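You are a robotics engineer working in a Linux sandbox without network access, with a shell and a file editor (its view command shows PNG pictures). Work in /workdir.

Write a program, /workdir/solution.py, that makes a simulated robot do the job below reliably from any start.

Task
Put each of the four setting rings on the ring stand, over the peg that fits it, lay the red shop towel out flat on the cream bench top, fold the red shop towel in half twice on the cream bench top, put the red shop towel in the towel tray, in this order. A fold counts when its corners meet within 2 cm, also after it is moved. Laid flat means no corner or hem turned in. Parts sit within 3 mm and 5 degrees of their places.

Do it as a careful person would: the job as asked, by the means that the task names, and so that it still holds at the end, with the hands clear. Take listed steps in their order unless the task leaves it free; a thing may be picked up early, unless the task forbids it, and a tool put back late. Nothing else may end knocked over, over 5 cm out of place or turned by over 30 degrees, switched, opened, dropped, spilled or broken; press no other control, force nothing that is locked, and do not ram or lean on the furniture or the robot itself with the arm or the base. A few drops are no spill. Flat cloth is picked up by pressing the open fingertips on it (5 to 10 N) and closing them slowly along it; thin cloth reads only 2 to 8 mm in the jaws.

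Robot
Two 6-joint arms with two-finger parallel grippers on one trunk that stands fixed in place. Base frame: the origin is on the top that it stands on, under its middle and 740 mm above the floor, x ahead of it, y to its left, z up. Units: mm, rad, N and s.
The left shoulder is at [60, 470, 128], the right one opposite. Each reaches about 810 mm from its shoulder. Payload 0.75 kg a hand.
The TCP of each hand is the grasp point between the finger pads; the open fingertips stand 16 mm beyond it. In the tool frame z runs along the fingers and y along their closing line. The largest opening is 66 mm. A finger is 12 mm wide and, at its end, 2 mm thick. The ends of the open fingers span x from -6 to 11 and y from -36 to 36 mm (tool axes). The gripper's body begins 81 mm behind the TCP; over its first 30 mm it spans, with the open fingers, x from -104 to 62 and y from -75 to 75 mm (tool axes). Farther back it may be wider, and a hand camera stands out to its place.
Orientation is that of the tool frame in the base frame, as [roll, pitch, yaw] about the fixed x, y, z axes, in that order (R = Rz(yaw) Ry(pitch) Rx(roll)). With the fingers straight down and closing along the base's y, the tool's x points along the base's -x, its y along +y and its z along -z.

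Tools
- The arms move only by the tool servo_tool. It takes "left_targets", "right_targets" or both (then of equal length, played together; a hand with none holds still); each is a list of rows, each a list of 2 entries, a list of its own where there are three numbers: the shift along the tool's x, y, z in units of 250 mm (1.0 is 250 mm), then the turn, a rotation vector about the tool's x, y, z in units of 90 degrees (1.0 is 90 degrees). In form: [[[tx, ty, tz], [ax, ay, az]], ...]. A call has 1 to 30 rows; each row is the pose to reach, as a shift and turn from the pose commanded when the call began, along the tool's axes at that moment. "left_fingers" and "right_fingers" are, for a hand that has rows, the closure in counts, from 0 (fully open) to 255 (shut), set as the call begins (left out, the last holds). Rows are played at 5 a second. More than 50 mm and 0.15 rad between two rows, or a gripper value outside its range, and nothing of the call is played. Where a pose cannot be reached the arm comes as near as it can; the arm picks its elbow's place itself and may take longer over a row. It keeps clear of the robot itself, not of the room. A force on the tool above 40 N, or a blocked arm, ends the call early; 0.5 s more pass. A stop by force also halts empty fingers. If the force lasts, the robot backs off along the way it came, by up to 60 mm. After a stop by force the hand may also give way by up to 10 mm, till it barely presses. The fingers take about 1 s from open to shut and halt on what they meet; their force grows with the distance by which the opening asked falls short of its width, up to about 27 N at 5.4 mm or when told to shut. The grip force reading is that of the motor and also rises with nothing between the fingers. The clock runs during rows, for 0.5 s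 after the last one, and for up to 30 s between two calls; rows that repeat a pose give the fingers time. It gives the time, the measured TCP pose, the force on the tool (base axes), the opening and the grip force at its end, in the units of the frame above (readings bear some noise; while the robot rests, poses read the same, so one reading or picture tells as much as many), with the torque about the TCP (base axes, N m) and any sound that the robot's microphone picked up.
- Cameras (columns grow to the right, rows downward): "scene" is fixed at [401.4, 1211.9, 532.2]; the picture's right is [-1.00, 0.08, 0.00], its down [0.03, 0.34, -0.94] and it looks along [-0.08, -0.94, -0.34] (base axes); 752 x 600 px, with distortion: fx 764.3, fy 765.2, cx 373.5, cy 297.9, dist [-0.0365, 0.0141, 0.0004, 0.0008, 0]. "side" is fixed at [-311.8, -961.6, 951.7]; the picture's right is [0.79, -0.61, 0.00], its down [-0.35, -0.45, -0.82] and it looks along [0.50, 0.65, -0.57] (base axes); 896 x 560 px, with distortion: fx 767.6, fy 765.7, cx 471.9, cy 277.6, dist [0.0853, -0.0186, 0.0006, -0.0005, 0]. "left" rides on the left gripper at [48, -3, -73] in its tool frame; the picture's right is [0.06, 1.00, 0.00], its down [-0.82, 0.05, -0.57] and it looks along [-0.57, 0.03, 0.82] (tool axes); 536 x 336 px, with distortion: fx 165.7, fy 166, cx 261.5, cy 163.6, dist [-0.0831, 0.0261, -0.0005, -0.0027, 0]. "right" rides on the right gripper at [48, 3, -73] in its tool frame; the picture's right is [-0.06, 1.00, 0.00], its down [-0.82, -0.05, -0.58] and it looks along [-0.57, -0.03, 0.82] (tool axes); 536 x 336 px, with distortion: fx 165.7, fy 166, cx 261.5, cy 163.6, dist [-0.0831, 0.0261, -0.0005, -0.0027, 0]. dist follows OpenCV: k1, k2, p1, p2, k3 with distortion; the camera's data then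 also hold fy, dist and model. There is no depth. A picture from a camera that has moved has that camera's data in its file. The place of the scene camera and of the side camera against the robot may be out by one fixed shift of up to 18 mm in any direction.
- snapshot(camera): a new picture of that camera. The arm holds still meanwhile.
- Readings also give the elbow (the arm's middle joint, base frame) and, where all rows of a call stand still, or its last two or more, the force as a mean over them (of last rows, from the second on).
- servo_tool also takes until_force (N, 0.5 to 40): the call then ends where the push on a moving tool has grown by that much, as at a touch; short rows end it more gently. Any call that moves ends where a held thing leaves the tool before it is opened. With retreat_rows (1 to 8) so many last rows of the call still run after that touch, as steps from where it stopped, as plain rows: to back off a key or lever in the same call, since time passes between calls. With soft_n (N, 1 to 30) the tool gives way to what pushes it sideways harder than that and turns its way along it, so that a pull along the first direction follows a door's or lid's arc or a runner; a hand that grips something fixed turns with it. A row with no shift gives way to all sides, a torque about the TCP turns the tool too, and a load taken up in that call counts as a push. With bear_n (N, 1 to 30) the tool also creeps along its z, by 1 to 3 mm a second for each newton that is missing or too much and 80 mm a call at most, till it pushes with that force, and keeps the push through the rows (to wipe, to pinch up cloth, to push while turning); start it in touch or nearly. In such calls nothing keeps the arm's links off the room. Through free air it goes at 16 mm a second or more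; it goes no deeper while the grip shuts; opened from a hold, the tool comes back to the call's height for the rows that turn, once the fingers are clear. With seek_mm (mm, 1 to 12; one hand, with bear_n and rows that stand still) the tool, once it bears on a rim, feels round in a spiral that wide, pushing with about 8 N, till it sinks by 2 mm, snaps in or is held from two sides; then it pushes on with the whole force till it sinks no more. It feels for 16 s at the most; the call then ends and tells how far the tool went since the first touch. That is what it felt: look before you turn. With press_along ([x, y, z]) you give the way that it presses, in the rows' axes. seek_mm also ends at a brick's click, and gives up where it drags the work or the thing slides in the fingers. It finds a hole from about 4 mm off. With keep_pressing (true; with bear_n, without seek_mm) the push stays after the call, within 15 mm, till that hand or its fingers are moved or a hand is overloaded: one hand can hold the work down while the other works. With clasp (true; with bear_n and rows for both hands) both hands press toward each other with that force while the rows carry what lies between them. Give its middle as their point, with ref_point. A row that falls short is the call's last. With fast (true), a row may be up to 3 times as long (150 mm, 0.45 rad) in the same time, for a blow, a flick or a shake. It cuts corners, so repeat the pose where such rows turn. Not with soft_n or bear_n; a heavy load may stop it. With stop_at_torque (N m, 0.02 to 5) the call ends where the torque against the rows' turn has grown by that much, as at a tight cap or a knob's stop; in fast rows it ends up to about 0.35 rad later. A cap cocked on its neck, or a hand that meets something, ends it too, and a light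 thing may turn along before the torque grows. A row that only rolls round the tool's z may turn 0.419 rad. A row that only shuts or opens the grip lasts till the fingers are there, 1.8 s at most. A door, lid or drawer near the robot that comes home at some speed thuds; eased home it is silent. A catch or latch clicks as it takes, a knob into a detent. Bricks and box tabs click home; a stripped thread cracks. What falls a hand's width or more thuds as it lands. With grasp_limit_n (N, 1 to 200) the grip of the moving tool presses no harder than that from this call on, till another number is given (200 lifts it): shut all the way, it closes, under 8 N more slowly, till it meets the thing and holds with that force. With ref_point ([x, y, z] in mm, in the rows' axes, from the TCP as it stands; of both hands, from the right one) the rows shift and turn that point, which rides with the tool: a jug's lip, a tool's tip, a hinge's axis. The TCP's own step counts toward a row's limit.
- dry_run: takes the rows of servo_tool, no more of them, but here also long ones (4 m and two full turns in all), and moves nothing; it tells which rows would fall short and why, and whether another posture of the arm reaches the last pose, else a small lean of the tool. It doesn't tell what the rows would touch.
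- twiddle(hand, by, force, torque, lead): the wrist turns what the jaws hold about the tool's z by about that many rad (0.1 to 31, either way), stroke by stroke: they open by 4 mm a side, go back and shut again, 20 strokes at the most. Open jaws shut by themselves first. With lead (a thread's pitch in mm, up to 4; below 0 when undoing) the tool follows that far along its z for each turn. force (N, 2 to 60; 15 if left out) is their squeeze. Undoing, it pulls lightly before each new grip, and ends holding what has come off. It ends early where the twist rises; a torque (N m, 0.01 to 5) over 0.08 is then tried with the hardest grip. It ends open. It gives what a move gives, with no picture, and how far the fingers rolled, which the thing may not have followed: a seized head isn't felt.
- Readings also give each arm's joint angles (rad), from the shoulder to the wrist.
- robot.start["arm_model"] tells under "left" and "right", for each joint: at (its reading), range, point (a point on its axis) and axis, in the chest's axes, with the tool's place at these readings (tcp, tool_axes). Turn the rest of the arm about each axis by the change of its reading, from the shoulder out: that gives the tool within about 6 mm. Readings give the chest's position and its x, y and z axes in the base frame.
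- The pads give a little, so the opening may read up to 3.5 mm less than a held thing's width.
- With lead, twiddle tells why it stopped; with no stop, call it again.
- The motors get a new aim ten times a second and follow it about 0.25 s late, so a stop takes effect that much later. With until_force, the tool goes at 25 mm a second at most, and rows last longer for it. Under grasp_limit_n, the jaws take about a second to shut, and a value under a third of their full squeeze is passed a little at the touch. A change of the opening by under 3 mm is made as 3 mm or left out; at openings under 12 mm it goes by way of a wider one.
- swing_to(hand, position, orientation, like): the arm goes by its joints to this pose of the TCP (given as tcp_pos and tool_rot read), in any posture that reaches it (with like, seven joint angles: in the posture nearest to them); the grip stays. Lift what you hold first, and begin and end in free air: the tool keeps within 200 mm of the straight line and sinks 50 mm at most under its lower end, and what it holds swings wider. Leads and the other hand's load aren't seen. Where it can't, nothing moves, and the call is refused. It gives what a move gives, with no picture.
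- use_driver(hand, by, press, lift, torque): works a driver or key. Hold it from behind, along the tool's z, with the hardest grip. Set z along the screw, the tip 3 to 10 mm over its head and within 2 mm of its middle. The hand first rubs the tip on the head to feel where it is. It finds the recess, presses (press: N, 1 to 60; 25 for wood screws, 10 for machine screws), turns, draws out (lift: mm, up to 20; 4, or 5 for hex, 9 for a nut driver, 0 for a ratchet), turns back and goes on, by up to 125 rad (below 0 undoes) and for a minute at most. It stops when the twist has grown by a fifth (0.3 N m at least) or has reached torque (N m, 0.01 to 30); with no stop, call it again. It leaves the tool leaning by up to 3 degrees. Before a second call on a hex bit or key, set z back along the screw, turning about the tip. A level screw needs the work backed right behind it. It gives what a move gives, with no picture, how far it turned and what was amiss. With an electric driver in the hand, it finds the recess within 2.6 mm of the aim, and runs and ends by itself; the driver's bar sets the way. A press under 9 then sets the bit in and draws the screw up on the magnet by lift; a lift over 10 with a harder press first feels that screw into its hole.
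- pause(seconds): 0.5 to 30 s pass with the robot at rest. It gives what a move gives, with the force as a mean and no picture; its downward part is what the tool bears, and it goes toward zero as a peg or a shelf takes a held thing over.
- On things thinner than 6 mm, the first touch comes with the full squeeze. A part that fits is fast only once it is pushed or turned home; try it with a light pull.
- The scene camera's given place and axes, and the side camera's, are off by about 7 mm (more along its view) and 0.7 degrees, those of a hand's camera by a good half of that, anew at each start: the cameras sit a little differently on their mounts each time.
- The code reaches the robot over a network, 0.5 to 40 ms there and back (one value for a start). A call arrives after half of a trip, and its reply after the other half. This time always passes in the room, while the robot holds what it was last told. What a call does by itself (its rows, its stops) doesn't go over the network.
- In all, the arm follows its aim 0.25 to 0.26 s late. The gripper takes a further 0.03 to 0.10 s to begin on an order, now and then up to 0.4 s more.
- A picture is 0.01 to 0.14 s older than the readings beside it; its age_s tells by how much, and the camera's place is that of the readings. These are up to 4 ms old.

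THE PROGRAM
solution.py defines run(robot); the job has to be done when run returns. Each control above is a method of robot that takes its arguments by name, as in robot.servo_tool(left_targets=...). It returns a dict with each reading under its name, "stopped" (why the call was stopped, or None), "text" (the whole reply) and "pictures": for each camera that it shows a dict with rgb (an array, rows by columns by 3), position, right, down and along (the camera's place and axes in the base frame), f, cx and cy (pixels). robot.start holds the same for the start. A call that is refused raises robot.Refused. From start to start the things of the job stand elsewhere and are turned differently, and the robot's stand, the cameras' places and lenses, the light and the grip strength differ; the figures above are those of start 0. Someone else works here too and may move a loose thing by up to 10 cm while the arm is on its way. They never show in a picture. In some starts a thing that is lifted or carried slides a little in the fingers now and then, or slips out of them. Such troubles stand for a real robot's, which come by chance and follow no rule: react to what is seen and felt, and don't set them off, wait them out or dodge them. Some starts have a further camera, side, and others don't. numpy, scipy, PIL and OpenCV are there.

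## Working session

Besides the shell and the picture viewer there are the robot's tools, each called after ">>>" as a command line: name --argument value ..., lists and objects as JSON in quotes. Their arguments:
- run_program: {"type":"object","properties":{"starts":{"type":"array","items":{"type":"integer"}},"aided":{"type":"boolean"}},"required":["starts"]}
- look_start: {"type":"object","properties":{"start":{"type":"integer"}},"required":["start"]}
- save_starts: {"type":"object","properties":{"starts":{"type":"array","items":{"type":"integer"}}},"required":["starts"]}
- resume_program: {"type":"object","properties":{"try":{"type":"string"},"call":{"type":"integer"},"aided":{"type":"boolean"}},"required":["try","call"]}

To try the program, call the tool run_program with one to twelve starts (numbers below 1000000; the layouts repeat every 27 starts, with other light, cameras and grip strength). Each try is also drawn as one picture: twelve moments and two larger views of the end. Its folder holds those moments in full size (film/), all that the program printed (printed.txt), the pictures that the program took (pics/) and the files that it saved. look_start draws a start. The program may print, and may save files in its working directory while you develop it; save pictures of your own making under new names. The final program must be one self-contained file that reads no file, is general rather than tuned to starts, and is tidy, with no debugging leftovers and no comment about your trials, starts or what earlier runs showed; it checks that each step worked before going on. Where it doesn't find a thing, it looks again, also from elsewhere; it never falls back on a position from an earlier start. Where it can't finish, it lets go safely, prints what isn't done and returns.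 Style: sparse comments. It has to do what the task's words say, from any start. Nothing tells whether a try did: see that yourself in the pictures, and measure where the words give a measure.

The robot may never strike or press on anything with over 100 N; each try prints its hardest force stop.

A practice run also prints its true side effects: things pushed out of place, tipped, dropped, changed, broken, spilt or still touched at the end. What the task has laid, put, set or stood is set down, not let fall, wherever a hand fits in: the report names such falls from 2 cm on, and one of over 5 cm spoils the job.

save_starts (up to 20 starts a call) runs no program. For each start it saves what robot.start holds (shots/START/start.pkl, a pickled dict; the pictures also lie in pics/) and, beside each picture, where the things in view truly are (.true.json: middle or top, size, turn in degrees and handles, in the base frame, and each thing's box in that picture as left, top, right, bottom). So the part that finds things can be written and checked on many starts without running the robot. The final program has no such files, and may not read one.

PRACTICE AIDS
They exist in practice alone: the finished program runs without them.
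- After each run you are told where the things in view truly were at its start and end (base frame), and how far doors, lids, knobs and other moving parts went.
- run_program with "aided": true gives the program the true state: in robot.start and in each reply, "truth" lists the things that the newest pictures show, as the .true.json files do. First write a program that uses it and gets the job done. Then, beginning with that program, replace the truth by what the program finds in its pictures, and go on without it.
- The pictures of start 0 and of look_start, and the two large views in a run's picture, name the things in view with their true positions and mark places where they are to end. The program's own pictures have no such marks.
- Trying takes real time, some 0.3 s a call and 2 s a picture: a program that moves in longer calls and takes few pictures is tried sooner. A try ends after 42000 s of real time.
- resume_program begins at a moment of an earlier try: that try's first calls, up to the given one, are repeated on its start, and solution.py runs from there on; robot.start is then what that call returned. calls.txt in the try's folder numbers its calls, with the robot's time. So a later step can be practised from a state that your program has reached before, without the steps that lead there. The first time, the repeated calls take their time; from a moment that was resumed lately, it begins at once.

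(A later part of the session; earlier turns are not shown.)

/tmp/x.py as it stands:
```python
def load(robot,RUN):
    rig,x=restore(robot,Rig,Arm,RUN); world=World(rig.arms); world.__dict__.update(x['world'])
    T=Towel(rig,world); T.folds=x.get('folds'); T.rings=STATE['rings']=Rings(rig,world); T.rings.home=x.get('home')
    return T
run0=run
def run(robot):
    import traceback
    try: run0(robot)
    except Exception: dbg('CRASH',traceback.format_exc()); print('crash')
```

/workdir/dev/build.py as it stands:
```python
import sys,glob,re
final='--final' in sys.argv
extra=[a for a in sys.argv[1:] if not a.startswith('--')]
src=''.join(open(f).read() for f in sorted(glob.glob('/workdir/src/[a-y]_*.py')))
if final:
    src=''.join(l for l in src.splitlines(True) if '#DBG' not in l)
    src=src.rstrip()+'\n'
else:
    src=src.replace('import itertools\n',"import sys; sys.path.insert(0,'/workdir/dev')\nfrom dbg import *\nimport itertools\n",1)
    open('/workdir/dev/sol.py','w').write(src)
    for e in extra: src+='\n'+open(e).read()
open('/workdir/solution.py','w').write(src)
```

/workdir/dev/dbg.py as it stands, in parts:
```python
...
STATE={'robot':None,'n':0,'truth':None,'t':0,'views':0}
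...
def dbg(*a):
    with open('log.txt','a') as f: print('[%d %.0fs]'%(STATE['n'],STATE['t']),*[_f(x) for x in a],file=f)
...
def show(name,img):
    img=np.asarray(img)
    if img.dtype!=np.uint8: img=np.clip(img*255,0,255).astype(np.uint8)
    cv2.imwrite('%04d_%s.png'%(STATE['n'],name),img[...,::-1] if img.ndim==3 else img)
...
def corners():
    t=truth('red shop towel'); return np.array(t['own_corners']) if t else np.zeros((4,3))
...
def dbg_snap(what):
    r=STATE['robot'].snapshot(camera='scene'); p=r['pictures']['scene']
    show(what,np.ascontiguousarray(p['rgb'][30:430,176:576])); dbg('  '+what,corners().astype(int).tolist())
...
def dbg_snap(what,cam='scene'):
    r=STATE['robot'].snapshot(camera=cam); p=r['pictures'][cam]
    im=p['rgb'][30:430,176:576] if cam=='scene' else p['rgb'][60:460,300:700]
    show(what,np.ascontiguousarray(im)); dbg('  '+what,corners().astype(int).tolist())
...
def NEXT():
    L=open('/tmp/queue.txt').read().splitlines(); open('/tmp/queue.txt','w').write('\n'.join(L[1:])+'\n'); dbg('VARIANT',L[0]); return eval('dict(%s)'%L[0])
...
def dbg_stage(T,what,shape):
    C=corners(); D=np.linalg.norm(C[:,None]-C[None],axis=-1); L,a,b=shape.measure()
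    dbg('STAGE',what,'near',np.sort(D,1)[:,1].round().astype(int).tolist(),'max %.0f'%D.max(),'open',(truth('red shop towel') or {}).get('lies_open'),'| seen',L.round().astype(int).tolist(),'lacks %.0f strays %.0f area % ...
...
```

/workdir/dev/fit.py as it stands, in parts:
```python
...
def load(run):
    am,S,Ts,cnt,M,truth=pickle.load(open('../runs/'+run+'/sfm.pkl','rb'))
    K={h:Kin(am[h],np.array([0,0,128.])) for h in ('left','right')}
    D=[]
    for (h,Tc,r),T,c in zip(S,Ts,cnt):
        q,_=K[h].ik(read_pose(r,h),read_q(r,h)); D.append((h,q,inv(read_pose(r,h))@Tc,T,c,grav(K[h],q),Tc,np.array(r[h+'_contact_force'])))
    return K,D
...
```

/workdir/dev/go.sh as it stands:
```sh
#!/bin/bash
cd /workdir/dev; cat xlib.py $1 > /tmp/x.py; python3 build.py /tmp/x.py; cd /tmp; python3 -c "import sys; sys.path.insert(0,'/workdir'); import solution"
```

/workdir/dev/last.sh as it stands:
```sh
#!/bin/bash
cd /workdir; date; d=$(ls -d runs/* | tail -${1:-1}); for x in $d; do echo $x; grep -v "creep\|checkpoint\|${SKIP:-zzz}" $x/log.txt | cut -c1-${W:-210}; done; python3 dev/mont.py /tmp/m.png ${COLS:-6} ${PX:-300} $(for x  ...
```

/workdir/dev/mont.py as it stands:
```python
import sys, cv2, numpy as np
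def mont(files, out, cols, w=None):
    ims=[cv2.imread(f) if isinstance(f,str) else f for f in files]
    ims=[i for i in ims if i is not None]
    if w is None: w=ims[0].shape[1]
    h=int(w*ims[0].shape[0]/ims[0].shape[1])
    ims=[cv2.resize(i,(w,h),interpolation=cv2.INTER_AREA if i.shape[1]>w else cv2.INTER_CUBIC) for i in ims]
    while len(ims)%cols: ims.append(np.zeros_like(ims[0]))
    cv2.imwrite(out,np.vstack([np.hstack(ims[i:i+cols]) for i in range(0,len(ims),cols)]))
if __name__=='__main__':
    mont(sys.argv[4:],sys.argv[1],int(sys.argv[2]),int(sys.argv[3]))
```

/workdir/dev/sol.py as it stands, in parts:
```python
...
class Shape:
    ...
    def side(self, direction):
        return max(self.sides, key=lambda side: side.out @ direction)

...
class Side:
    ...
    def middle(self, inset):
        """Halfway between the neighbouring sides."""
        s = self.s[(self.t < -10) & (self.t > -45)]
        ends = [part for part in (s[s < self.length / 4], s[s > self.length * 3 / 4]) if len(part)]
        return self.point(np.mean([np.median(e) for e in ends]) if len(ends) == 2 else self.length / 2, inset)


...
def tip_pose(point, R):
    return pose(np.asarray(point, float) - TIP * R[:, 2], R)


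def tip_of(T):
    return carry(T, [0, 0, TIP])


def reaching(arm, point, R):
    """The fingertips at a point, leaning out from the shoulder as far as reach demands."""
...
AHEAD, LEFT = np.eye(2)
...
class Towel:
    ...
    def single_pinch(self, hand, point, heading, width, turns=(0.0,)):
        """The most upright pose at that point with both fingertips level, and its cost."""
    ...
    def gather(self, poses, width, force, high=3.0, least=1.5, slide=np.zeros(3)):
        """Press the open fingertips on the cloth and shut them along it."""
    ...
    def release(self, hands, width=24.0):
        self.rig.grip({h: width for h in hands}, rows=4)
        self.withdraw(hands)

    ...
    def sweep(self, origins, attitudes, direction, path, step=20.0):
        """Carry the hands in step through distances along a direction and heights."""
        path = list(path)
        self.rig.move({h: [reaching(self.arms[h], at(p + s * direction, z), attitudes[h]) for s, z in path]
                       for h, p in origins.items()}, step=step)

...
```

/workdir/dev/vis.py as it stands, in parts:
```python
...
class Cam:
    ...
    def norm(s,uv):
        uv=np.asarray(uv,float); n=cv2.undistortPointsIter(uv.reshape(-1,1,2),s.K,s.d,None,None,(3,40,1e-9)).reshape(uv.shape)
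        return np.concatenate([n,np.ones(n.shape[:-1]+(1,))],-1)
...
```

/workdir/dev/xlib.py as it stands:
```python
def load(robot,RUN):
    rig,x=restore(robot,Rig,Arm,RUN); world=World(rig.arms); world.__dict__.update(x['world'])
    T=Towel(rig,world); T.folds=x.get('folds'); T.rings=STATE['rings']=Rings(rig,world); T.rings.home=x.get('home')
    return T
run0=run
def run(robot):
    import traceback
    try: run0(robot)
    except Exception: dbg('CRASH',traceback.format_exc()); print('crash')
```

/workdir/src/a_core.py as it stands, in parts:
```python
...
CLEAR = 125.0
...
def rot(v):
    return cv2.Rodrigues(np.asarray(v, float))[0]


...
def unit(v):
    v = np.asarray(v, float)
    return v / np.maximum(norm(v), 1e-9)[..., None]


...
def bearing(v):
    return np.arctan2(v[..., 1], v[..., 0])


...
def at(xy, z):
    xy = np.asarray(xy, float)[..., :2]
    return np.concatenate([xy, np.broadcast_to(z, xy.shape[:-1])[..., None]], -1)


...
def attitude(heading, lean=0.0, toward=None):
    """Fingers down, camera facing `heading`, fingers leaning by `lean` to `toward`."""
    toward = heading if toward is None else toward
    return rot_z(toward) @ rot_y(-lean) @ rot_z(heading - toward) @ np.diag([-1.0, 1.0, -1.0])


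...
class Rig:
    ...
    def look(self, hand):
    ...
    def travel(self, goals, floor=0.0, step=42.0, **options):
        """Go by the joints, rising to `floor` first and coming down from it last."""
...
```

```bash
cd /workdir && cat >> dev/dbg.py <<'E'
def dbg_hand(what,cam,point,half=60,k=3):
    r=STATE['robot'].snapshot(camera=cam); p=r['pictures'][cam]; c=np.array(point,float)-p['position']; c=np.array([c@p['right'],c@p['down'],c@p['along']])
    u,v=cv2.projectPoints(c[None],np.zeros(3),np.zeros(3),np.array([[p['f'],0,p['cx']],[0,p['f'],p['cy']],[0,0,1.]]),np.array(p['dist']))[0][0,0].clip(0,[535,335]).astype(int)
    show(what,cv2.resize(cv2.copyMakeBorder(p['rgb'],half,half,half,half,0)[v:v+2*half,u:u+2*half],None,fx=k,fy=k,interpolation=cv2.INTER_CUBIC)); dbg('  '+what,corners().astype(int).tolist())
E
cat > dev/x_e6.py <<'E'
def run0(robot):
    T=load(robot,'051_start7/ck_381'); shape=T.look(np.array([305.,35])); V=NEXT(); go(T,shape,**V)
def go(T,shape,W=36,inset=10,tip=0.1,short=24,apex=120,low=14):
    rig=T.rig; h='left'; arm=T.arms[h]
    end,other=shape.side(LEFT),shape.side(-LEFT)
    rig.travel({'right':reaching(T.arms['right'],np.array([130.,-150,60]),attitude(0.5,0.2))},floor=CLEAR)
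    P=T.single_pinch(h,end.middle(inset),bearing(end.along),W)[1]; a=tip_of(P)[:2]; b=other.middle(short)
    T.gather({h:tip_pose(at(a,0),rot(tip*at(end.along,0))@P[:3,:3])},W,8,4,1.0)
    dbg_hand('pinched',h,at(a,0),110,1.6)
    R=P[:3,:3]; L=norm(b-a); d=unit(b-a); half=(L+short-inset)/2
    T.sweep({h:a},{h:R},d,[(25,45),(half-15,apex),(half+15,apex)],16)
    dbg_hand('apex','right',at(a+half*d,60)); dbg_snap('apex')
    T.sweep({h:a},{h:R},d,[(L,low)],16)
    dbg_hand('down','right',at(b,10))
    T.release([h])
    dbg_hand('free','right',at(b,10))
    shape=T.look(b+[0,50],back=195,height=170,z=5); dbg_stage(T,'fold2',shape)
E
printf 'W=36\nW=28,inset=6,tip=0.12,short=18\n' > /tmp/queue.txt; dev/go.sh x_e6.py
```

```text
(no output)
```

>>> resume_program --try "051_start7" --call 381 --aided true

```text
start 7: the program ran to its end; ended at 686 s after 21 calls; force stops 0; side effects: none; picture: runs/052_start7/film.png
truly, at the start (base frame, mm): ring stand middle [527.0, 318.0, 21.0], turned 86.0 degrees; tiny setting ring middle [417.0, 4.0, 8.0], turned 16.0 degrees; small setting ring middle [631.0, -111.0, 8.0], turned 122.0 degrees; middle setting ring middle [618.0, -465.0, 8.0], turned -24.0 degrees; large setting ring middle [552.0, -157.0, 8.0], turned 102.0 degrees; red shop towel middle [273.0, 329.0, 19.0], its own corners [[255.0, 321.0, 1.0], [223.0, 259.0, 10.0], [207.0, 273.0, 7.0], [371.0, 427.0, 4.0]], 22% lying open; cream bench top top [335.0, 30.0, 0.0], turned -90.0 degrees; towel tray top [320.0, -320.0, 4.0], turned -90.0 degrees; towel tray middle [320.0, -320.0, 15.0], turned -90.0 degrees
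truly, at the end (base frame, mm): ring stand middle [615.0, 327.0, 21.0], turned 62.0 degrees; tiny setting ring middle [571.0, 246.0, 28.0], turned -19.0 degrees; small setting ring middle [596.0, 291.0, 28.0], turned 99.0 degrees; middle setting ring middle [623.0, 343.0, 28.0], turned 59.0 degrees; large setting ring middle [653.0, 401.0, 28.0], turned 104.0 degrees; red shop towel middle [293.0, -31.0, 6.0], its own corners [[255.0, -101.0, 4.0], [218.0, -135.0, 2.0], [218.0, -139.0, 1.0], [207.0, 92.0, 1.0]], 35% lying open; cream bench top top [335.0, 30.0, 0.0], turned -90.0 degrees; towel tray top [320.0, -320.0, 4.0], turned -90.0 degrees; towel tray middle [320.0, -320.0, 15.0], turned -90.0 degrees
```

>>> resume_program --try "051_start7" --call 381 --aided true

```text
start 7: the program ran to its end; ended at 686 s after 21 calls; force stops 0; side effects: none; picture: runs/053_start7/film.png
truly, at the start (base frame, mm): ring stand middle [527.0, 318.0, 21.0], turned 86.0 degrees; tiny setting ring middle [417.0, 4.0, 8.0], turned 16.0 degrees; small setting ring middle [631.0, -111.0, 8.0], turned 122.0 degrees; middle setting ring middle [618.0, -465.0, 8.0], turned -24.0 degrees; large setting ring middle [552.0, -157.0, 8.0], turned 102.0 degrees; red shop towel middle [273.0, 329.0, 19.0], its own corners [[255.0, 321.0, 1.0], [223.0, 259.0, 10.0], [207.0, 273.0, 7.0], [371.0, 427.0, 4.0]], 22% lying open; cream bench top top [335.0, 30.0, 0.0], turned -90.0 degrees; towel tray top [320.0, -320.0, 4.0], turned -90.0 degrees; towel tray middle [320.0, -320.0, 15.0], turned -90.0 degrees
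truly, at the end (base frame, mm): ring stand middle [615.0, 327.0, 21.0], turned 62.0 degrees; tiny setting ring middle [571.0, 246.0, 28.0], turned -19.0 degrees; small setting ring middle [596.0, 291.0, 28.0], turned 99.0 degrees; middle setting ring middle [623.0, 343.0, 28.0], turned 59.0 degrees; large setting ring middle [653.0, 401.0, 28.0], turned 104.0 degrees; red shop towel middle [294.0, -35.0, 7.0], its own corners [[282.0, -99.0, 5.0], [215.0, -133.0, 3.0], [216.0, -138.0, 2.0], [214.0, 90.0, 1.0]], 34% lying open; cream bench top top [335.0, 30.0, 0.0], turned -90.0 degrees; towel tray top [320.0, -320.0, 4.0], turned -90.0 degrees; towel tray middle [320.0, -320.0, 15.0], turned -90.0 degrees
```

```bash
cd /workdir && COLS=7 PX=260 SKIP="shape area\|hover\|pressed\|KEEP" dev/last.sh 2
```

```text
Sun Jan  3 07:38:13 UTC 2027
runs/052_start7
[384 656s] VARIANT W=36
[389 672s]   shut left at [310. 181.] err [ 0.9 -2.1  7.6] closing -2.8 lean 0.10 F 12.36 w 3.20
[391 672s]   pinched [[227, 201, 4], [222, -113, 3], [222, -119, 1], [228, 197, 2]]
[393 676s]   apex [[289, -16, 72], [222, -113, 3], [222, -119, 1], [225, 184, 22]]
[394 676s]   apex [[289, -16, 72], [222, -113, 3], [222, -119, 1], [224, 183, 22]]
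[396 678s]   down [[256, -101, 3], [217, -135, 2], [218, -139, 1], [204, 85, 1]]
[399 682s]   free [[255, -101, 4], [218, -135, 2], [218, -139, 1], [207, 92, 1]]
[402 686s] STAGE fold2 near [50, 4, 4, 199] max 231 open 0.35 | seen [191, 261, 144, 160] lacks 11 strays 23 area 0.349 | [[255, -101, 4], [218, -135, 2], [218, -139, 1], [207, 92, 1]]
runs/053_start7
[384 656s] VARIANT W=28,inset=6,tip=0.12,short=18
[389 671s]   shut left at [310. 185.] err [ 1.1 -2.5  7.3] closing -3.3 lean 0.12 F 12.03 w 3.40
[391 672s]   pinched [[227, 204, 4], [223, -109, 3], [223, -115, 1], [227, 201, 2]]
[393 676s]   apex [[290, -16, 72], [223, -109, 3], [223, -115, 1], [212, 156, 4]]
[394 676s]   apex [[290, -16, 72], [223, -109, 3], [223, -115, 1], [212, 152, 3]]
[396 679s]   down [[284, -97, 2], [216, -132, 3], [217, -136, 2], [215, 89, 1]]
[399 682s]   free [[282, -99, 5], [215, -133, 3], [216, -138, 2], [214, 90, 1]]
[402 686s] STAGE fold2 near [75, 5, 5, 201] max 228 open 0.34 | seen [190, 255, 144, 152] lacks 11 strays 21 area 0.339 | [[282, -99, 5], [215, -133, 3], [216, -138, 2], [214, 90, 1]]
```

View /tmp/m.png

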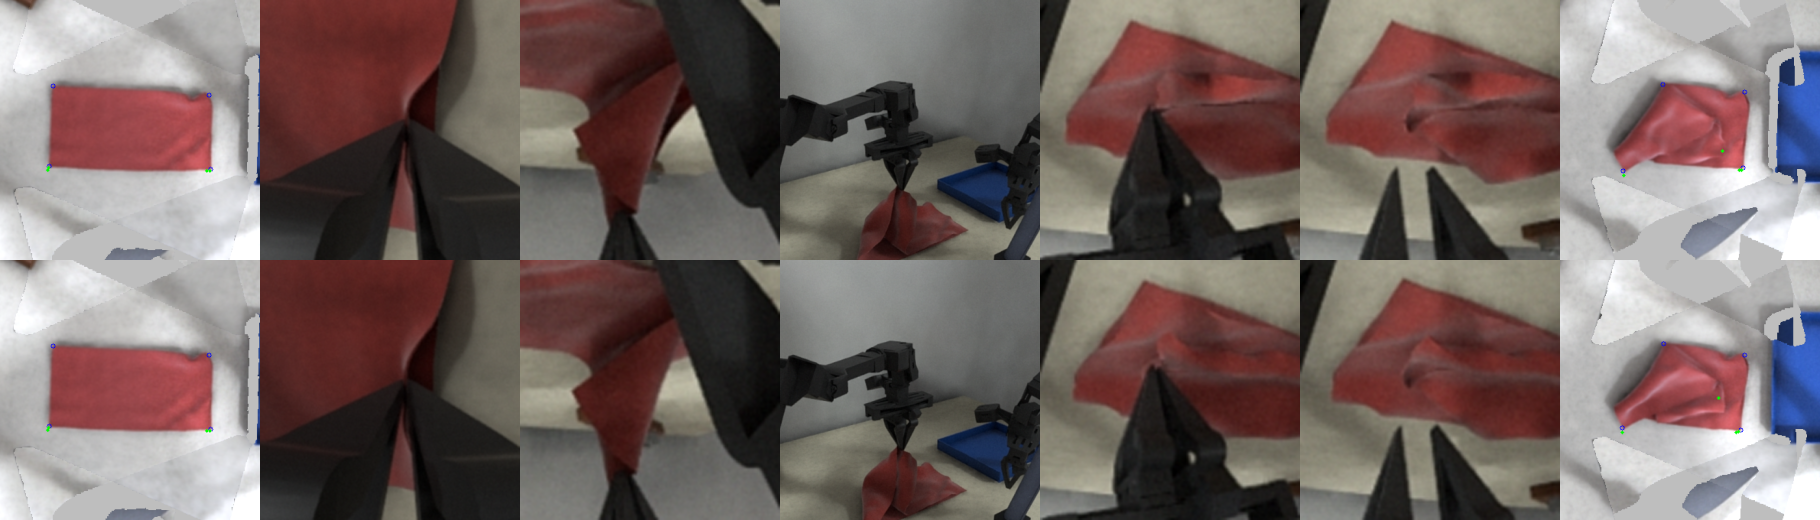

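```bash
cd /workdir && wc -l src/*.py dev/*.py && cat src/f_towel.py
```

```text
   537 src/a_core.py
   116 src/b_calib.py
   317 src/c_scene.py
   344 src/d_rings.py
   143 src/e_shape.py
   475 src/f_towel.py
    45 src/g_job.py
    14 dev/batch.py
    12 dev/build.py
   108 dev/dbg.py
    38 dev/fit.py
    27 dev/fit2.py
    26 dev/lay.py
    13 dev/layouts.py
    51 dev/lib.py
    11 dev/mont.py
    35 dev/off.py
    19 dev/pinches.py
    21 dev/play.py
    33 dev/play2.py
    17 dev/raw.py
    93 dev/sfm.py
  1979 dev/sol.py
    11 dev/t1.py
    14 dev/t10.py
    15 dev/t11.py
    21 dev/t12.py
    16 dev/t13.py
    12 dev/t2.py
    14 dev/t3.py
    21 dev/t4.py
    25 dev/t5.py
    41 dev/t6.py
    30 dev/t7.py
    12 dev/t8.py
    10 dev/t9.py
    19 dev/trace.py
    29 dev/vis.py
     7 dev/x_c1.py
    19 dev/x_c10.py
    25 dev/x_c11.py
     8 dev/x_c12.py
    11 dev/x_c2.py
    10 dev/x_c3.py
     8 dev/x_c4.py
    17 dev/x_c5.py
    17 dev/x_c6.py
     7 dev/x_c7.py
    17 dev/x_c8.py
    21 dev/x_c9.py
    16 dev/x_cal.py
    23 dev/x_e1.py
    24 dev/x_e2.py
     5 dev/x_e3.py
    26 dev/x_e4.py
     3 dev/x_e5.py
    17 dev/x_e6.py
    18 dev/x_f1.py
    14 dev/x_f2.py
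    19 dev/x_f3.py
     4 dev/x_f4.py
    19 dev/x_f5.py
    12 dev/x_f6.py
     1 dev/x_full.py
    13 dev/x_r1.py
     9 dev/x_r2.py
     9 dev/x_set.py
    31 dev/x_t1.py
    28 dev/x_tmp.py
     9 dev/xlib.py
   132 dev/xlib_old.py
     9 dev/zoom.py
  5372 total
# ---------------------------------------------------------------- the towel

AHEAD, LEFT = np.eye(2)
SIGN = {"left": 1.0, "right": -1.0}
OTHER = {"left": "right", "right": "left"}
FACING = {h: -SIGN[h] * np.pi / 2 for h in HANDS}
EAR = 48.0
NEAR, FAR = 110.0, 520.0
ROUNDS = 10


class Towel:
    """Spreads the towel by its corners, then folds it by lifting each fold line and laying it down."""

    def __init__(self, rig, world):
        self.rig, self.world, self.arms = rig, world, rig.arms
        self.held, self.folds, self.stowed = set(), None, False

    @property
    def place(self):
        """The middle of the working area, beside the tray."""
        return np.array([280.0, max(35.0, self.world.tray[1] + 321.5)])

    @property
    def tray_hand(self):
        return min(HANDS, key=lambda h: self.arms[h].span(self.world.tray))

    # ---- looking

    def look(self, centre, hands=HANDS, back=215.0, height=225.0, z=2.0, within=np.inf):
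        """The outline from beside and above; again from elsewhere if the fingers hide some of it."""
        views, x = [], centre[0]
        for _ in range(3):
            goals = {}
            for h in hands:
                point = np.array([np.clip(x, 150, 480), np.clip(centre[1] + SIGN[h] * back, -600, 600)])
                heading = FACING[h] if SIGN[h] * point[1] < 330 else self.arms[h].outward(centre)
                goals[h] = reaching(self.arms[h], at(point, height), attitude(heading, -0.45))
            self.rig.travel(goals, floor=CLEAR, widths={h: OPEN for h in hands})
            views += [self.rig.look(h) for h in hands]
            shape = Shape(views, self.world, z)
            hidden = shape.hidden[shape.hidden[:, 0] < within, 0]
            if len(hidden) < 3:
                break
            x += 0.6 * (hidden[np.abs(hidden - x).argmax()] - x)
        return shape

    def search(self):
        self.park(HANDS)
        try:
            return Shape(survey(self.rig), self.world, 10.0)
        except Lost:
            return Shape(survey(self.rig, rise=-40), self.world, 10.0)

    def find(self, centre, **view):
        """Look where the towel should be, or else everywhere."""
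        try:
            shape = self.look(centre, **view)
            return shape if len(shape.hidden) < 40 else self.search()
        except Lost:
            return self.search()

    def park(self, hands):
        self.rig.travel({h: self.arms[h].rest for h in hands}, floor=CLEAR, rest=0)

    # ---- taking hold and letting go

    def room(self, T, width):
        return self.world.gap(carry(T, hand_points(width)), ["towel"]).min()

    def can_pinch(self, hand, T, width, other=None):
        return (self.arms[hand].reaches(T, 588) and self.room(T, width) > 7
                and (other is None or hand_gap(T, other) > 15))

    def single_pinch(self, hand, point, heading, width, turns=(0.0,)):
        """The most upright pose at that point with both fingertips level, and its cost."""
        arm, other = self.arms[hand], self.arms[OTHER[hand]].true if self.held else None
        options = [(2 * abs(lean) + abs(turn) + 0.15 * abs(wrap(heading + turn + flip - arm.outward(point))),
                    heading + turn + flip, lean)
                   for turn in turns for flip in (0, np.pi) for lean in (0, 0.12, -0.12, 0.25, -0.25, 0.4, 0.55, 0.7)]
        for cost, turned, lean in sorted(options):
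            T = tip_pose(at(point, 0), attitude(turned, lean))
            if self.can_pinch(hand, T, width, other):
                return cost, T
        return np.inf, None

    def pair_pinch(self, a, b, width, fussy=1.0):
        """Poses for both hands at two points, closing across the line between them; `fussy` keeps the first upright."""
        options = []
        for points in ({"left": a, "right": b}, {"left": b, "right": a}):
            line = unit(points["right"] - points["left"])
            if line[1] > 0.45:
                continue
            choices = {}
            for h in HANDS:
                poses = [((fussy if points[h] is a else 1) * (abs(lean) + 3 * lean ** 2) + 0.2 * flip / np.pi,
                          tip_pose(at(points[h], 0), attitude(bearing(SIGN[h] * line) + flip, lean)))
                         for flip in (0, np.pi) for lean in (0, 0.1, -0.1, 0.2, -0.2, 0.3, -0.3, 0.4, -0.4, 0.5, 0.6)]
                choices[h] = [(cost + 0.01 * max(self.arms[h].stretch(T) - 570, 0), T)
                              for cost, T in poses if self.can_pinch(h, T, width)]
            options += [(c + d, A, B) for c, A in choices["left"] for d, B in choices["right"]]
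        for _, A, B in sorted(options, key=lambda option: option[0]):
            if hand_gap(A, B) > 18:
                return {"left": A, "right": B}
        return None

    def aside(self, hand, T):
        """The same attitude, higher and on that arm's own side."""
        return self.rig.raised(self.arms[hand], shifted(T, at(SIGN[hand] * 90 * LEFT, 0)), 110)

    def bear(self, widths, force, rows, slide=np.zeros(3)):
        """Push down while the fingers go to these widths and the hands slide that far."""
        down = unit(np.sum([-self.arms[h].true[2, :3] for h in widths], 0))
        paths = {h: [arm.joints(shifted(arm.tool(arm.command), min(1, (k + 1) / 3) * slide)) for k in range(rows)]
                 for h, arm in self.arms.items() if h in widths}
        self.rig.send(paths, widths, bear_n=force, press_along=down.tolist())

    def gather(self, poses, width, force, high=3.0, least=1.5, slide=np.zeros(3)):
        """Press the open fingertips on the cloth and shut them along it."""
        rig, opening = self.rig, {h: width for h in poses}
        above = {h: rig.raised(self.arms[h], T, T[2, 3] + high + 40) for h, T in poses.items()}
        if len(poses) == 2:
            rig.travel({h: self.aside(h, T) for h, T in poses.items()}, floor=110, widths=opening, rest=0)
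            rig.move({h: [rig.raised(self.arms[h], T, 75), T] for h, T in above.items()}, rest=0)
        else:
            rig.travel(above, floor=CLEAR, widths=opening, rest=0)
        self.held |= set(poses)
        rig.move({h: shifted(T, (high + 1) * UP) for h, T in poses.items()}, step=6, rest=2)
        dbg_pinch('hover', rig, poses)  #DBG
        self.bear(opening, force, 8)
        dbg_pinch('pressed', rig, poses)  #DBG
        self.bear({h: 0 for h in poses}, force, 6, slide)
        dbg_pinch('shut', rig, poses)  #DBG
        if min(self.arms[h].width for h in poses) < least:
            self.bear(opening, force, 4, -slide)
            self.withdraw(poses)
            raise Missed("the fingers didn't catch the towel")
        for h in poses:
            rig.get_in_step(h, shifted(poses[h], 14 * UP + slide))

    def withdraw(self, hands):
        self.held -= set(hands)
        rig, goals = self.rig, {}
        for h in hands:
            T = self.arms[h].true
            clear = shifted(T, 45 * unit(UP - T[:3, 2]))
            goals[h] = [rig.raised(self.arms[h], T, clear[2, 3]) if not self.arms[h].reaches(clear) else clear]
        rig.move(goals, step=10, rest=0)
        if len(goals) == 2:
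            rig.move({h: self.aside(h, g[0]) for h, g in goals.items()}, rest=0)

    def release(self, hands, width=24.0):
        self.rig.grip({h: width for h in hands}, rows=4)
        self.withdraw(hands)

    def lowest(self, hand, xy, R):
        """How far down the fingertips can go there."""
        return next((z for z in (14.0, 35.0) if self.room(reaching(self.arms[hand], at(xy, z), R), 40) > 12), 58.0)

    def last_held(self, shape):
        return np.mean([self.arms[h].true[:2, 3] for h in self.held], 0) if self.held else shape.centre

    def let_go(self):
        """After trouble: lower what is still held and open both hands."""
        hands, goals = sorted(self.held), {}
        for h in hands:
            arm, point = self.arms[h], tip_of(self.arms[h].true)
            R = attitude(bearing(-arm.true[:2, 0]))
            goals[h] = reaching(arm, at(point, min(point[2], self.lowest(h, point, R))), R)
        for step in (lambda: self.rig.move(goals, step=20), lambda: self.release(hands, 40)) if hands else ():
            try:
                step()
            except Trouble as trouble:
                dbg('TROUBLE in let_go', trouble)  #DBG
                self.rig.pause()
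        self.held = set()

    def sweep(self, origins, attitudes, direction, path, step=20.0):
        """Carry the hands in step through distances along a direction and heights."""
        path = list(path)
        self.rig.move({h: [reaching(self.arms[h], at(p + s * direction, z), attitudes[h]) for s, z in path]
                       for h, p in origins.items()}, step=step)

    def abreast(self, x, apart):
        return {h: np.array([x, self.place[1] + SIGN[h] * apart / 2]) for h in HANDS}

    def lift_route(self, hand, point, height, turn=0.0, R=None):
        """Up and over to a point, turning by that much about the vertical and ending in attitude R."""
        arm = self.arms[hand]
        start, unturned = tip_of(arm.true), arm.true if R is None else pose(0, rot_z(-turn) @ R)
        return [reaching(arm, at(start[:2] + t * (point - start[:2]), max(start[2], share * height)),
                         rot_z(t * turn) @ blend(arm.true, unturned, t)[:3, :3])
                for t, share in ((0.02, 0.25), (0.15, 0.55), (0.3, 0.75), (0.45, 0.87), (0.6, 0.94), (0.8, 0.98), (1, 1))]

    def hoist(self, starts, ends, turn, height):
        """Lift toward the starts, turning the hands as nearly by `turn` as the way on to the ends allows."""
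        choices = {h: [] for h in starts}
        for h, off, lean in itertools.product(starts, np.arange(-21, 22) * 0.3, (0.0, 0.3, 0.55)):
            arm = self.arms[h]
            if abs(turn + off) > 4.8:
                continue
            R = attitude(bearing(-arm.true[:2, 0]) + turn + off, lean, FACING[h])
            route = self.lift_route(h, starts[h], height, turn + off, R)
            route += [reaching(arm, at(starts[h] + t * (ends[h] - starts[h]), z), R) for t, z in ((0.5, height / 2), (1, 58))]
            if arm.can_follow([arm.true] + route[1:]) and min(self.room(T, 10) for T in route[1:]) > 8:
                twist = abs(off) if len(starts) == 2 else abs(wrap(off)) + 0.05 * abs(turn + off)
                choices[h].append((twist + lean, R, route))
        for choice in sorted(itertools.product(*choices.values()), key=lambda c: sum(hand[0] for hand in c))[:400]:
            costs, attitudes, routes = zip(*choice)
            if len(routes) == 1 or min(map(hand_gap, *routes)) > 12:
                dbg('  hoist', turn, np.array(costs))  #DBG
                self.rig.move({h: route[:-2] for h, route in zip(starts, routes)}, step=25)
                return dict(zip(starts, attitudes))
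        raise Trouble("no room to lift the towel")

    def between(self):
        return tip_of(self.arms["left"].true) - tip_of(self.arms["right"].true)

    def hoist_abreast(self, start, end, height):
        """Lift with both hands, the line between them along y; gives their attitudes and their distance."""
        apart, turn = norm(self.between()), wrap(np.pi / 2 - bearing(self.between()))
        return self.hoist(self.abreast(start, apart), self.abreast(end, apart), turn, height), apart

    def stretch(self):
        """Draw the hands apart until the towel is taut between them."""
        for _ in range(8):
            before = norm(self.between())
            if before > 300:
                break
            self.rig.move({h: shifted(arm.true, at(12 * SIGN[h] * LEFT, 0)) for h, arm in self.arms.items()}, step=6)
            dbg('  stretch', '-', before, norm(self.between()), [a.force for a in self.arms.values()])  #DBG
            if norm(self.between()) - before < 14:
                break
        return norm(self.between()) - 6

    def smooth_off(self, width):
        """Let go by opening on the bench, which flattens the pinch."""
        self.bear({h: 0 for h in HANDS}, 5, 5)
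        self.bear({h: width + 2 for h in HANDS}, 5, 5)
        self.release(HANDS, width + 2)

    # ---- spreading

    def tip_grips(self, hand, shape, tip, attempt, toward=None):
        """Ways to pinch the hem beside a tip; after two misses, with one finger on the bench."""
        for turn, (extra, ear) in itertools.product((1, -1), enumerate((EAR, 70, 100))):
            width = 44 + 10 * (attempt % 2)
            depth, spot, out = shape.beside(tip, turn, ear + width / 2 - 22, width)
            if attempt < 2:
                cost, T = self.single_pinch(hand, spot, bearing(out), width, (0.0, 0.25, -0.25))
            else:
                cost, T = self.single_pinch(hand, spot + 6 * out, bearing(across(out)), width, (0.0, 0.4, -0.4))
            cost += 1.5 * extra + 0.2 * max(9 - depth, 0) + (0 if toward is None else 0.015 * norm(spot - toward))
            if T is not None:
                yield cost, hand, T, width, out

    def take(self, grips):
        """Pinch in the best of these ways; gives the hand and the way out of the cloth there."""
        grips = list(grips)
        if not grips:
            raise Trouble("the towel is out of reach")
        _, hand, T, width, out = min(grips, key=lambda grip: grip[0])
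        if not self.held:
            self.park([OTHER[hand]])
        self.gather({hand: T}, width, 8, high=6)
        return hand, out

    def take_outermost(self, shape, attempt):
        tips = [shape.extreme(direction) for direction in compass(12)]
        return self.take((cost - 0.04 * norm(tip - shape.centre), *grip)
                         for tip in tips for h in HANDS for cost, *grip in self.tip_grips(h, shape, tip, attempt))

    def lay_out(self, attitudes, ends, path):
        low = max(self.lowest(h, ends[h], attitudes[h]) for h in ends)
        self.sweep(ends, attitudes, AHEAD, path + [(-20, max(low, 40)), (0, low)], 25)

    def trail(self, hand, out):
        """Let the towel hang from one hand and draw it out along the bench, so that a corner comes last."""
        start, end = [{hand: self.abreast(x, 90.0)[hand]} for x in (NEAR, FAR)]
        attitudes = self.hoist(start, end, -bearing(out), 430)
        dbg_snap('hang1')  #DBG
        self.lay_out(attitudes, end, [(-330, 360), (-220, 215), (-100, 105)])

    def unfurl(self, shape, attempt):
        """Hang the towel by two opposite corners and lay it down again, its hems trailing."""
        holder, out = self.take_outermost(shape, attempt)
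        self.trail(holder, out)
        free = OTHER[holder]
        for attempt in range(4):
            shape = self.look(self.place + [60, 0], [free], 190, within=FAR - 130)
            try:
                self.take(self.tip_grips(free, shape, shape.extreme(-AHEAD), attempt, self.arms[holder].true[:2, 3]))
                break
            except Missed:
                if attempt == 3:
                    raise
        attitudes, _ = self.hoist_abreast(NEAR, 470.0, 320)
        apart = self.stretch()
        dbg_snap('hang2')  #DBG
        self.lay_out(attitudes, self.abreast(470.0, apart), [(-340, 295), (-230, 205), (-110, 110)])
        self.release(HANDS, 40)

    def hem_grips(self, shape, leading, width, inset, ear):
        """Poses near both ends of what looks most like a hem, and its way out."""
        def merit(hem):
            return min(hem.length, SIDE) - 3 * hem.bow - 50 * max(hem.out @ leading, 0) + 8 * hem.out[0]

        for hem in sorted(shape.straights(), key=merit, reverse=True):
            spots = np.array([hem.point(s, inset) for s in np.linspace(ear, hem.length - ear, 80)])
            spots = spots[shape.depth(spots - width / 2 * hem.out) > 12]
            poses = self.pair_pinch(spots[0], spots[-1], width) if len(spots) > 50 else None
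            dbg('  hem', hem.start, 'length', hem.length, 'bow', hem.bow, 'out', hem.out, merit(hem), poses is not None)  #DBG
            if poses is not None:
                return poses, hem.out
        return None, None

    def lay_by_hem(self, poses, out, width, inset):
        """Lift the towel by one hem and draw it out with that hem first; gives the way it went."""
        self.gather(poses, width, 8)
        direction = AHEAD * np.sign(across(out) @ self.between()[:2])
        start, end = (90.0, 480.0) if direction[0] > 0 else (500.0, 130.0)
        length, travel = SIDE - inset - 15, abs(end - start)
        attitudes, apart = self.hoist_abreast(start, end, length + 45)
        dbg_snap('hang3')  #DBG
        path = [(5, length + 10), (50, length - 20), (110, length - 55), (travel - 20, 22), (travel, 9)]
        self.sweep(self.abreast(start, apart), attitudes, direction, path)
        self.smooth_off(width)
        return direction

    def spread(self, shape):
        """Gives the towel's outline once it lies flat."""
        leading, centre, misses, stalls, best = np.zeros(2), shape.centre, 0, 0, 0.0
        for attempt in range(ROUNDS):
            dbg('spread', attempt, 'area', shape.area, shape.measure())  #DBG
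            if shape.is_folded(0) and abs(shape.side(AHEAD).out[1]) < 0.35:
                return shape
            stalls, best = (0, shape.area) if shape.area > min(best + 0.04, 0.8) else (stalls + 1, best)
            width = 38 + 6 * min(misses, 2)
            inset = width / 2 + (4 if shape.area > 0.75 else 12)
            poses, out = None, None
            if shape.area > 0.4 and stalls < 2:
                poses, out = self.hem_grips(shape, leading, width, inset, 20 + 7 * (misses % 3))
            try:
                if np.mean(self.over_tray(shape.inside) > 0) > 0.2:
                    self.fetch(shape)
                    centre, best = self.place + [140, 0], 0.0
                elif poses is not None:
                    leading = self.lay_by_hem(poses, out, width, inset)
                    centre = self.place + [25 + 50 * leading[0], 0]
                else:
                    self.unfurl(shape, misses)
                    leading, centre, best = AHEAD, self.place + [100, 0], 0.0
                misses = 0
            except Trouble as trouble:
                dbg('TROUBLE', trouble)  #DBG
                misses += isinstance(trouble, Missed)
                stalls -= isinstance(trouble, Missed) and misses < 3
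                centre = self.last_held(shape)
                self.let_go()
            dbg_keep(self, 'spread')  #DBG
            shape = self.inspect(centre, 0)
        raise Trouble("the towel doesn't lie flat")

    # ---- folding

    def pinch_fold(self, ends, width, force, high, least, fussy=1.0):
        poses = self.pair_pinch(*ends, width, fussy)
        if poses is None:
            raise Trouble("the fold line is out of reach")
        self.gather(poses, width, force, high, least)
        return poses

    def first_fold(self, shape, misses):
        ends = [shape.side(d * LEFT).middle(14) - 3 * AHEAD for d in (1, -1)]
        self.pinch_fold(ends, 44 + 4 * misses, 8 + misses, 3, 1.0)
        attitudes, apart = self.hoist_abreast(115.0, 365.0, 170)
        self.sweep(self.abreast(115.0, apart), attitudes, AHEAD, drape(150, 250, 12))
        self.release(HANDS)
        return self.place + 30 * AHEAD

    def second_fold(self, shape, misses):
        ends = shape.side(-AHEAD).middle(18), shape.side(AHEAD).middle(12)
        poses = self.pinch_fold(ends, 50 + 4 * misses, 10 + misses, 4, 1.5, 5.0)
        attitudes = {h: T[:3, :3] for h, T in poses.items()}
        line = unit(tip_of(poses["left"]) - tip_of(poses["right"]))[:2]
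        direction = -across(line) * np.sign(line[0])
        starts = {h: tip_of(T)[:2] - 105 * direction for h, T in poses.items()}
        self.rig.move({h: self.lift_route(h, starts[h], 170) for h in HANDS}, step=25)
        dbg_snap('hang5', 'side')  #DBG
        self.sweep(starts, attitudes, direction, drape(147, 225, 14))
        self.release(HANDS)
        return shape.centre + 65 * direction

    # ---- the tray

    def check_tray(self):
        rig, world, hand = self.rig, self.world, self.tray_hand
        rig.make_room(hand)
        rig.travel({hand: look_pose(self.arms[hand], at(world.tray, 0), 230)}, floor=CLEAR, widths={hand: OPEN})
        place, agree, _ = fit_outline([rig.look(hand)], tray_outline, world.tray, (5, 5, 0.1), (14, 7, 3))
        dbg('tray', place - world.tray, agree, _)  #DBG
        if agree > 35:
            world.tray = place
        elif "tray" in look_around(rig, world):
            raise Lost("can't find the towel tray")

    def over_tray(self, xy):
        """How far inside the tray's rim."""
        return -box_gap(at(xy, 0), self.world.tray, TRAY_HALF, 1e3)

    def stow(self, shape, misses):
        """Take the folded towel by its last crease and draw it over the rim into the tray."""
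        self.check_tray()
        hand, tray, crease, width = self.tray_hand, self.world.tray, shape.side(-LEFT), 28 + 3 * misses
        T = self.single_pinch(hand, crease.middle(3 + misses), bearing(crease.along), width)[1]
        if T is None:
            raise Trouble("the folded towel is out of reach")
        # a narrow bite with the outer finger on the bench doesn't pull the top layer back
        first = tip_of(T)[:2]
        self.gather({hand: tip_pose(at(first, 0), rot(0.25 * at(crease.along, 0)) @ T[:3, :3])}, width, 7, 6)
        dbg_snap('pinched')  #DBG
        direction = max(way(tray[2] + np.arange(4) * np.pi / 2), key=lambda d: d @ crease.out)
        R = rot_z(bearing(direction) - bearing(crease.out)) @ attitude(bearing(-T[:2, 0]))
        rim = tray[:2] - (TRAY_HALF[0] + 25) * direction
        self.rig.move({hand: [reaching(self.arms[hand], at(first + t * (rim - first), z), blend(T, pose(0, R), t)[:3, :3])
                              for t, z in ((0.2, 45), (0.6, 68), (1, 75))]}, step=14)
        self.sweep({hand: tray[:2]}, {hand: R}, direction, [(-20, 75), (30, 50), (76, 20)], 14)
        self.release([hand])
        return tray[:2]

    def fetch(self, shape):
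        """Take the towel off the tray again."""
        hand, inside = self.tray_hand, self.over_tray(shape.inside)
        best = np.minimum(shape.depth(shape.inside[::9]), np.abs(inside[::9]) - 20).argmax()
        spot = shape.inside[::9][best]
        heading = self.arms[hand].outward(spot)
        self.park([OTHER[hand]])
        self.gather({hand: reaching(self.arms[hand], at(spot, 4), attitude(heading))}, 50, 9, 14)
        self.trail(hand, AHEAD)
        self.release([hand], 40)

    # ---- step by step

    def inspect(self, centre, folds):
        if self.over_tray(centre) > -30:
            self.park([OTHER[self.tray_hand]])
            return self.find(centre, hands=[self.tray_hand], back=15, z=9)
        return self.find(centre, back=195, height=170, z=5) if folds >= 2 else self.find(centre)

    def finish(self):
        """After each step the outline tells whether to go on, to try again or to begin anew."""
        shape, misses = self.search(), 0
        for _ in range(20):
            if self.folds is None:
                shape, self.folds, misses = self.spread(shape), 0, 0
                dbg_stage(self, 'flat', shape)  #DBG
            try:
                centre = (self.first_fold, self.second_fold, self.stow)[self.folds](shape, misses)
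                aim, misses = self.folds + 1, misses + 1
            except Trouble as trouble:
                dbg('TROUBLE', trouble)  #DBG
                centre = self.last_held(shape)
                aim, misses = self.folds, misses + 1
                self.let_go()
            shape = self.inspect(centre, aim)
            dbg_stage(self, 'step%d' % aim, shape)  #DBG
            inside = self.over_tray(shape.rim)
            if self.folds == 2 and shape.is_folded(2) and inside.min() > 0:
                self.stowed = True
                return
            if self.folds < 2 and aim > self.folds and shape.is_folded(aim):
                self.folds, misses = aim, 0
            elif misses > 3 or inside.max() > 0 or not shape.is_folded(self.folds):
                self.folds = None
        raise Trouble("the towel doesn't stay neatly folded")
```

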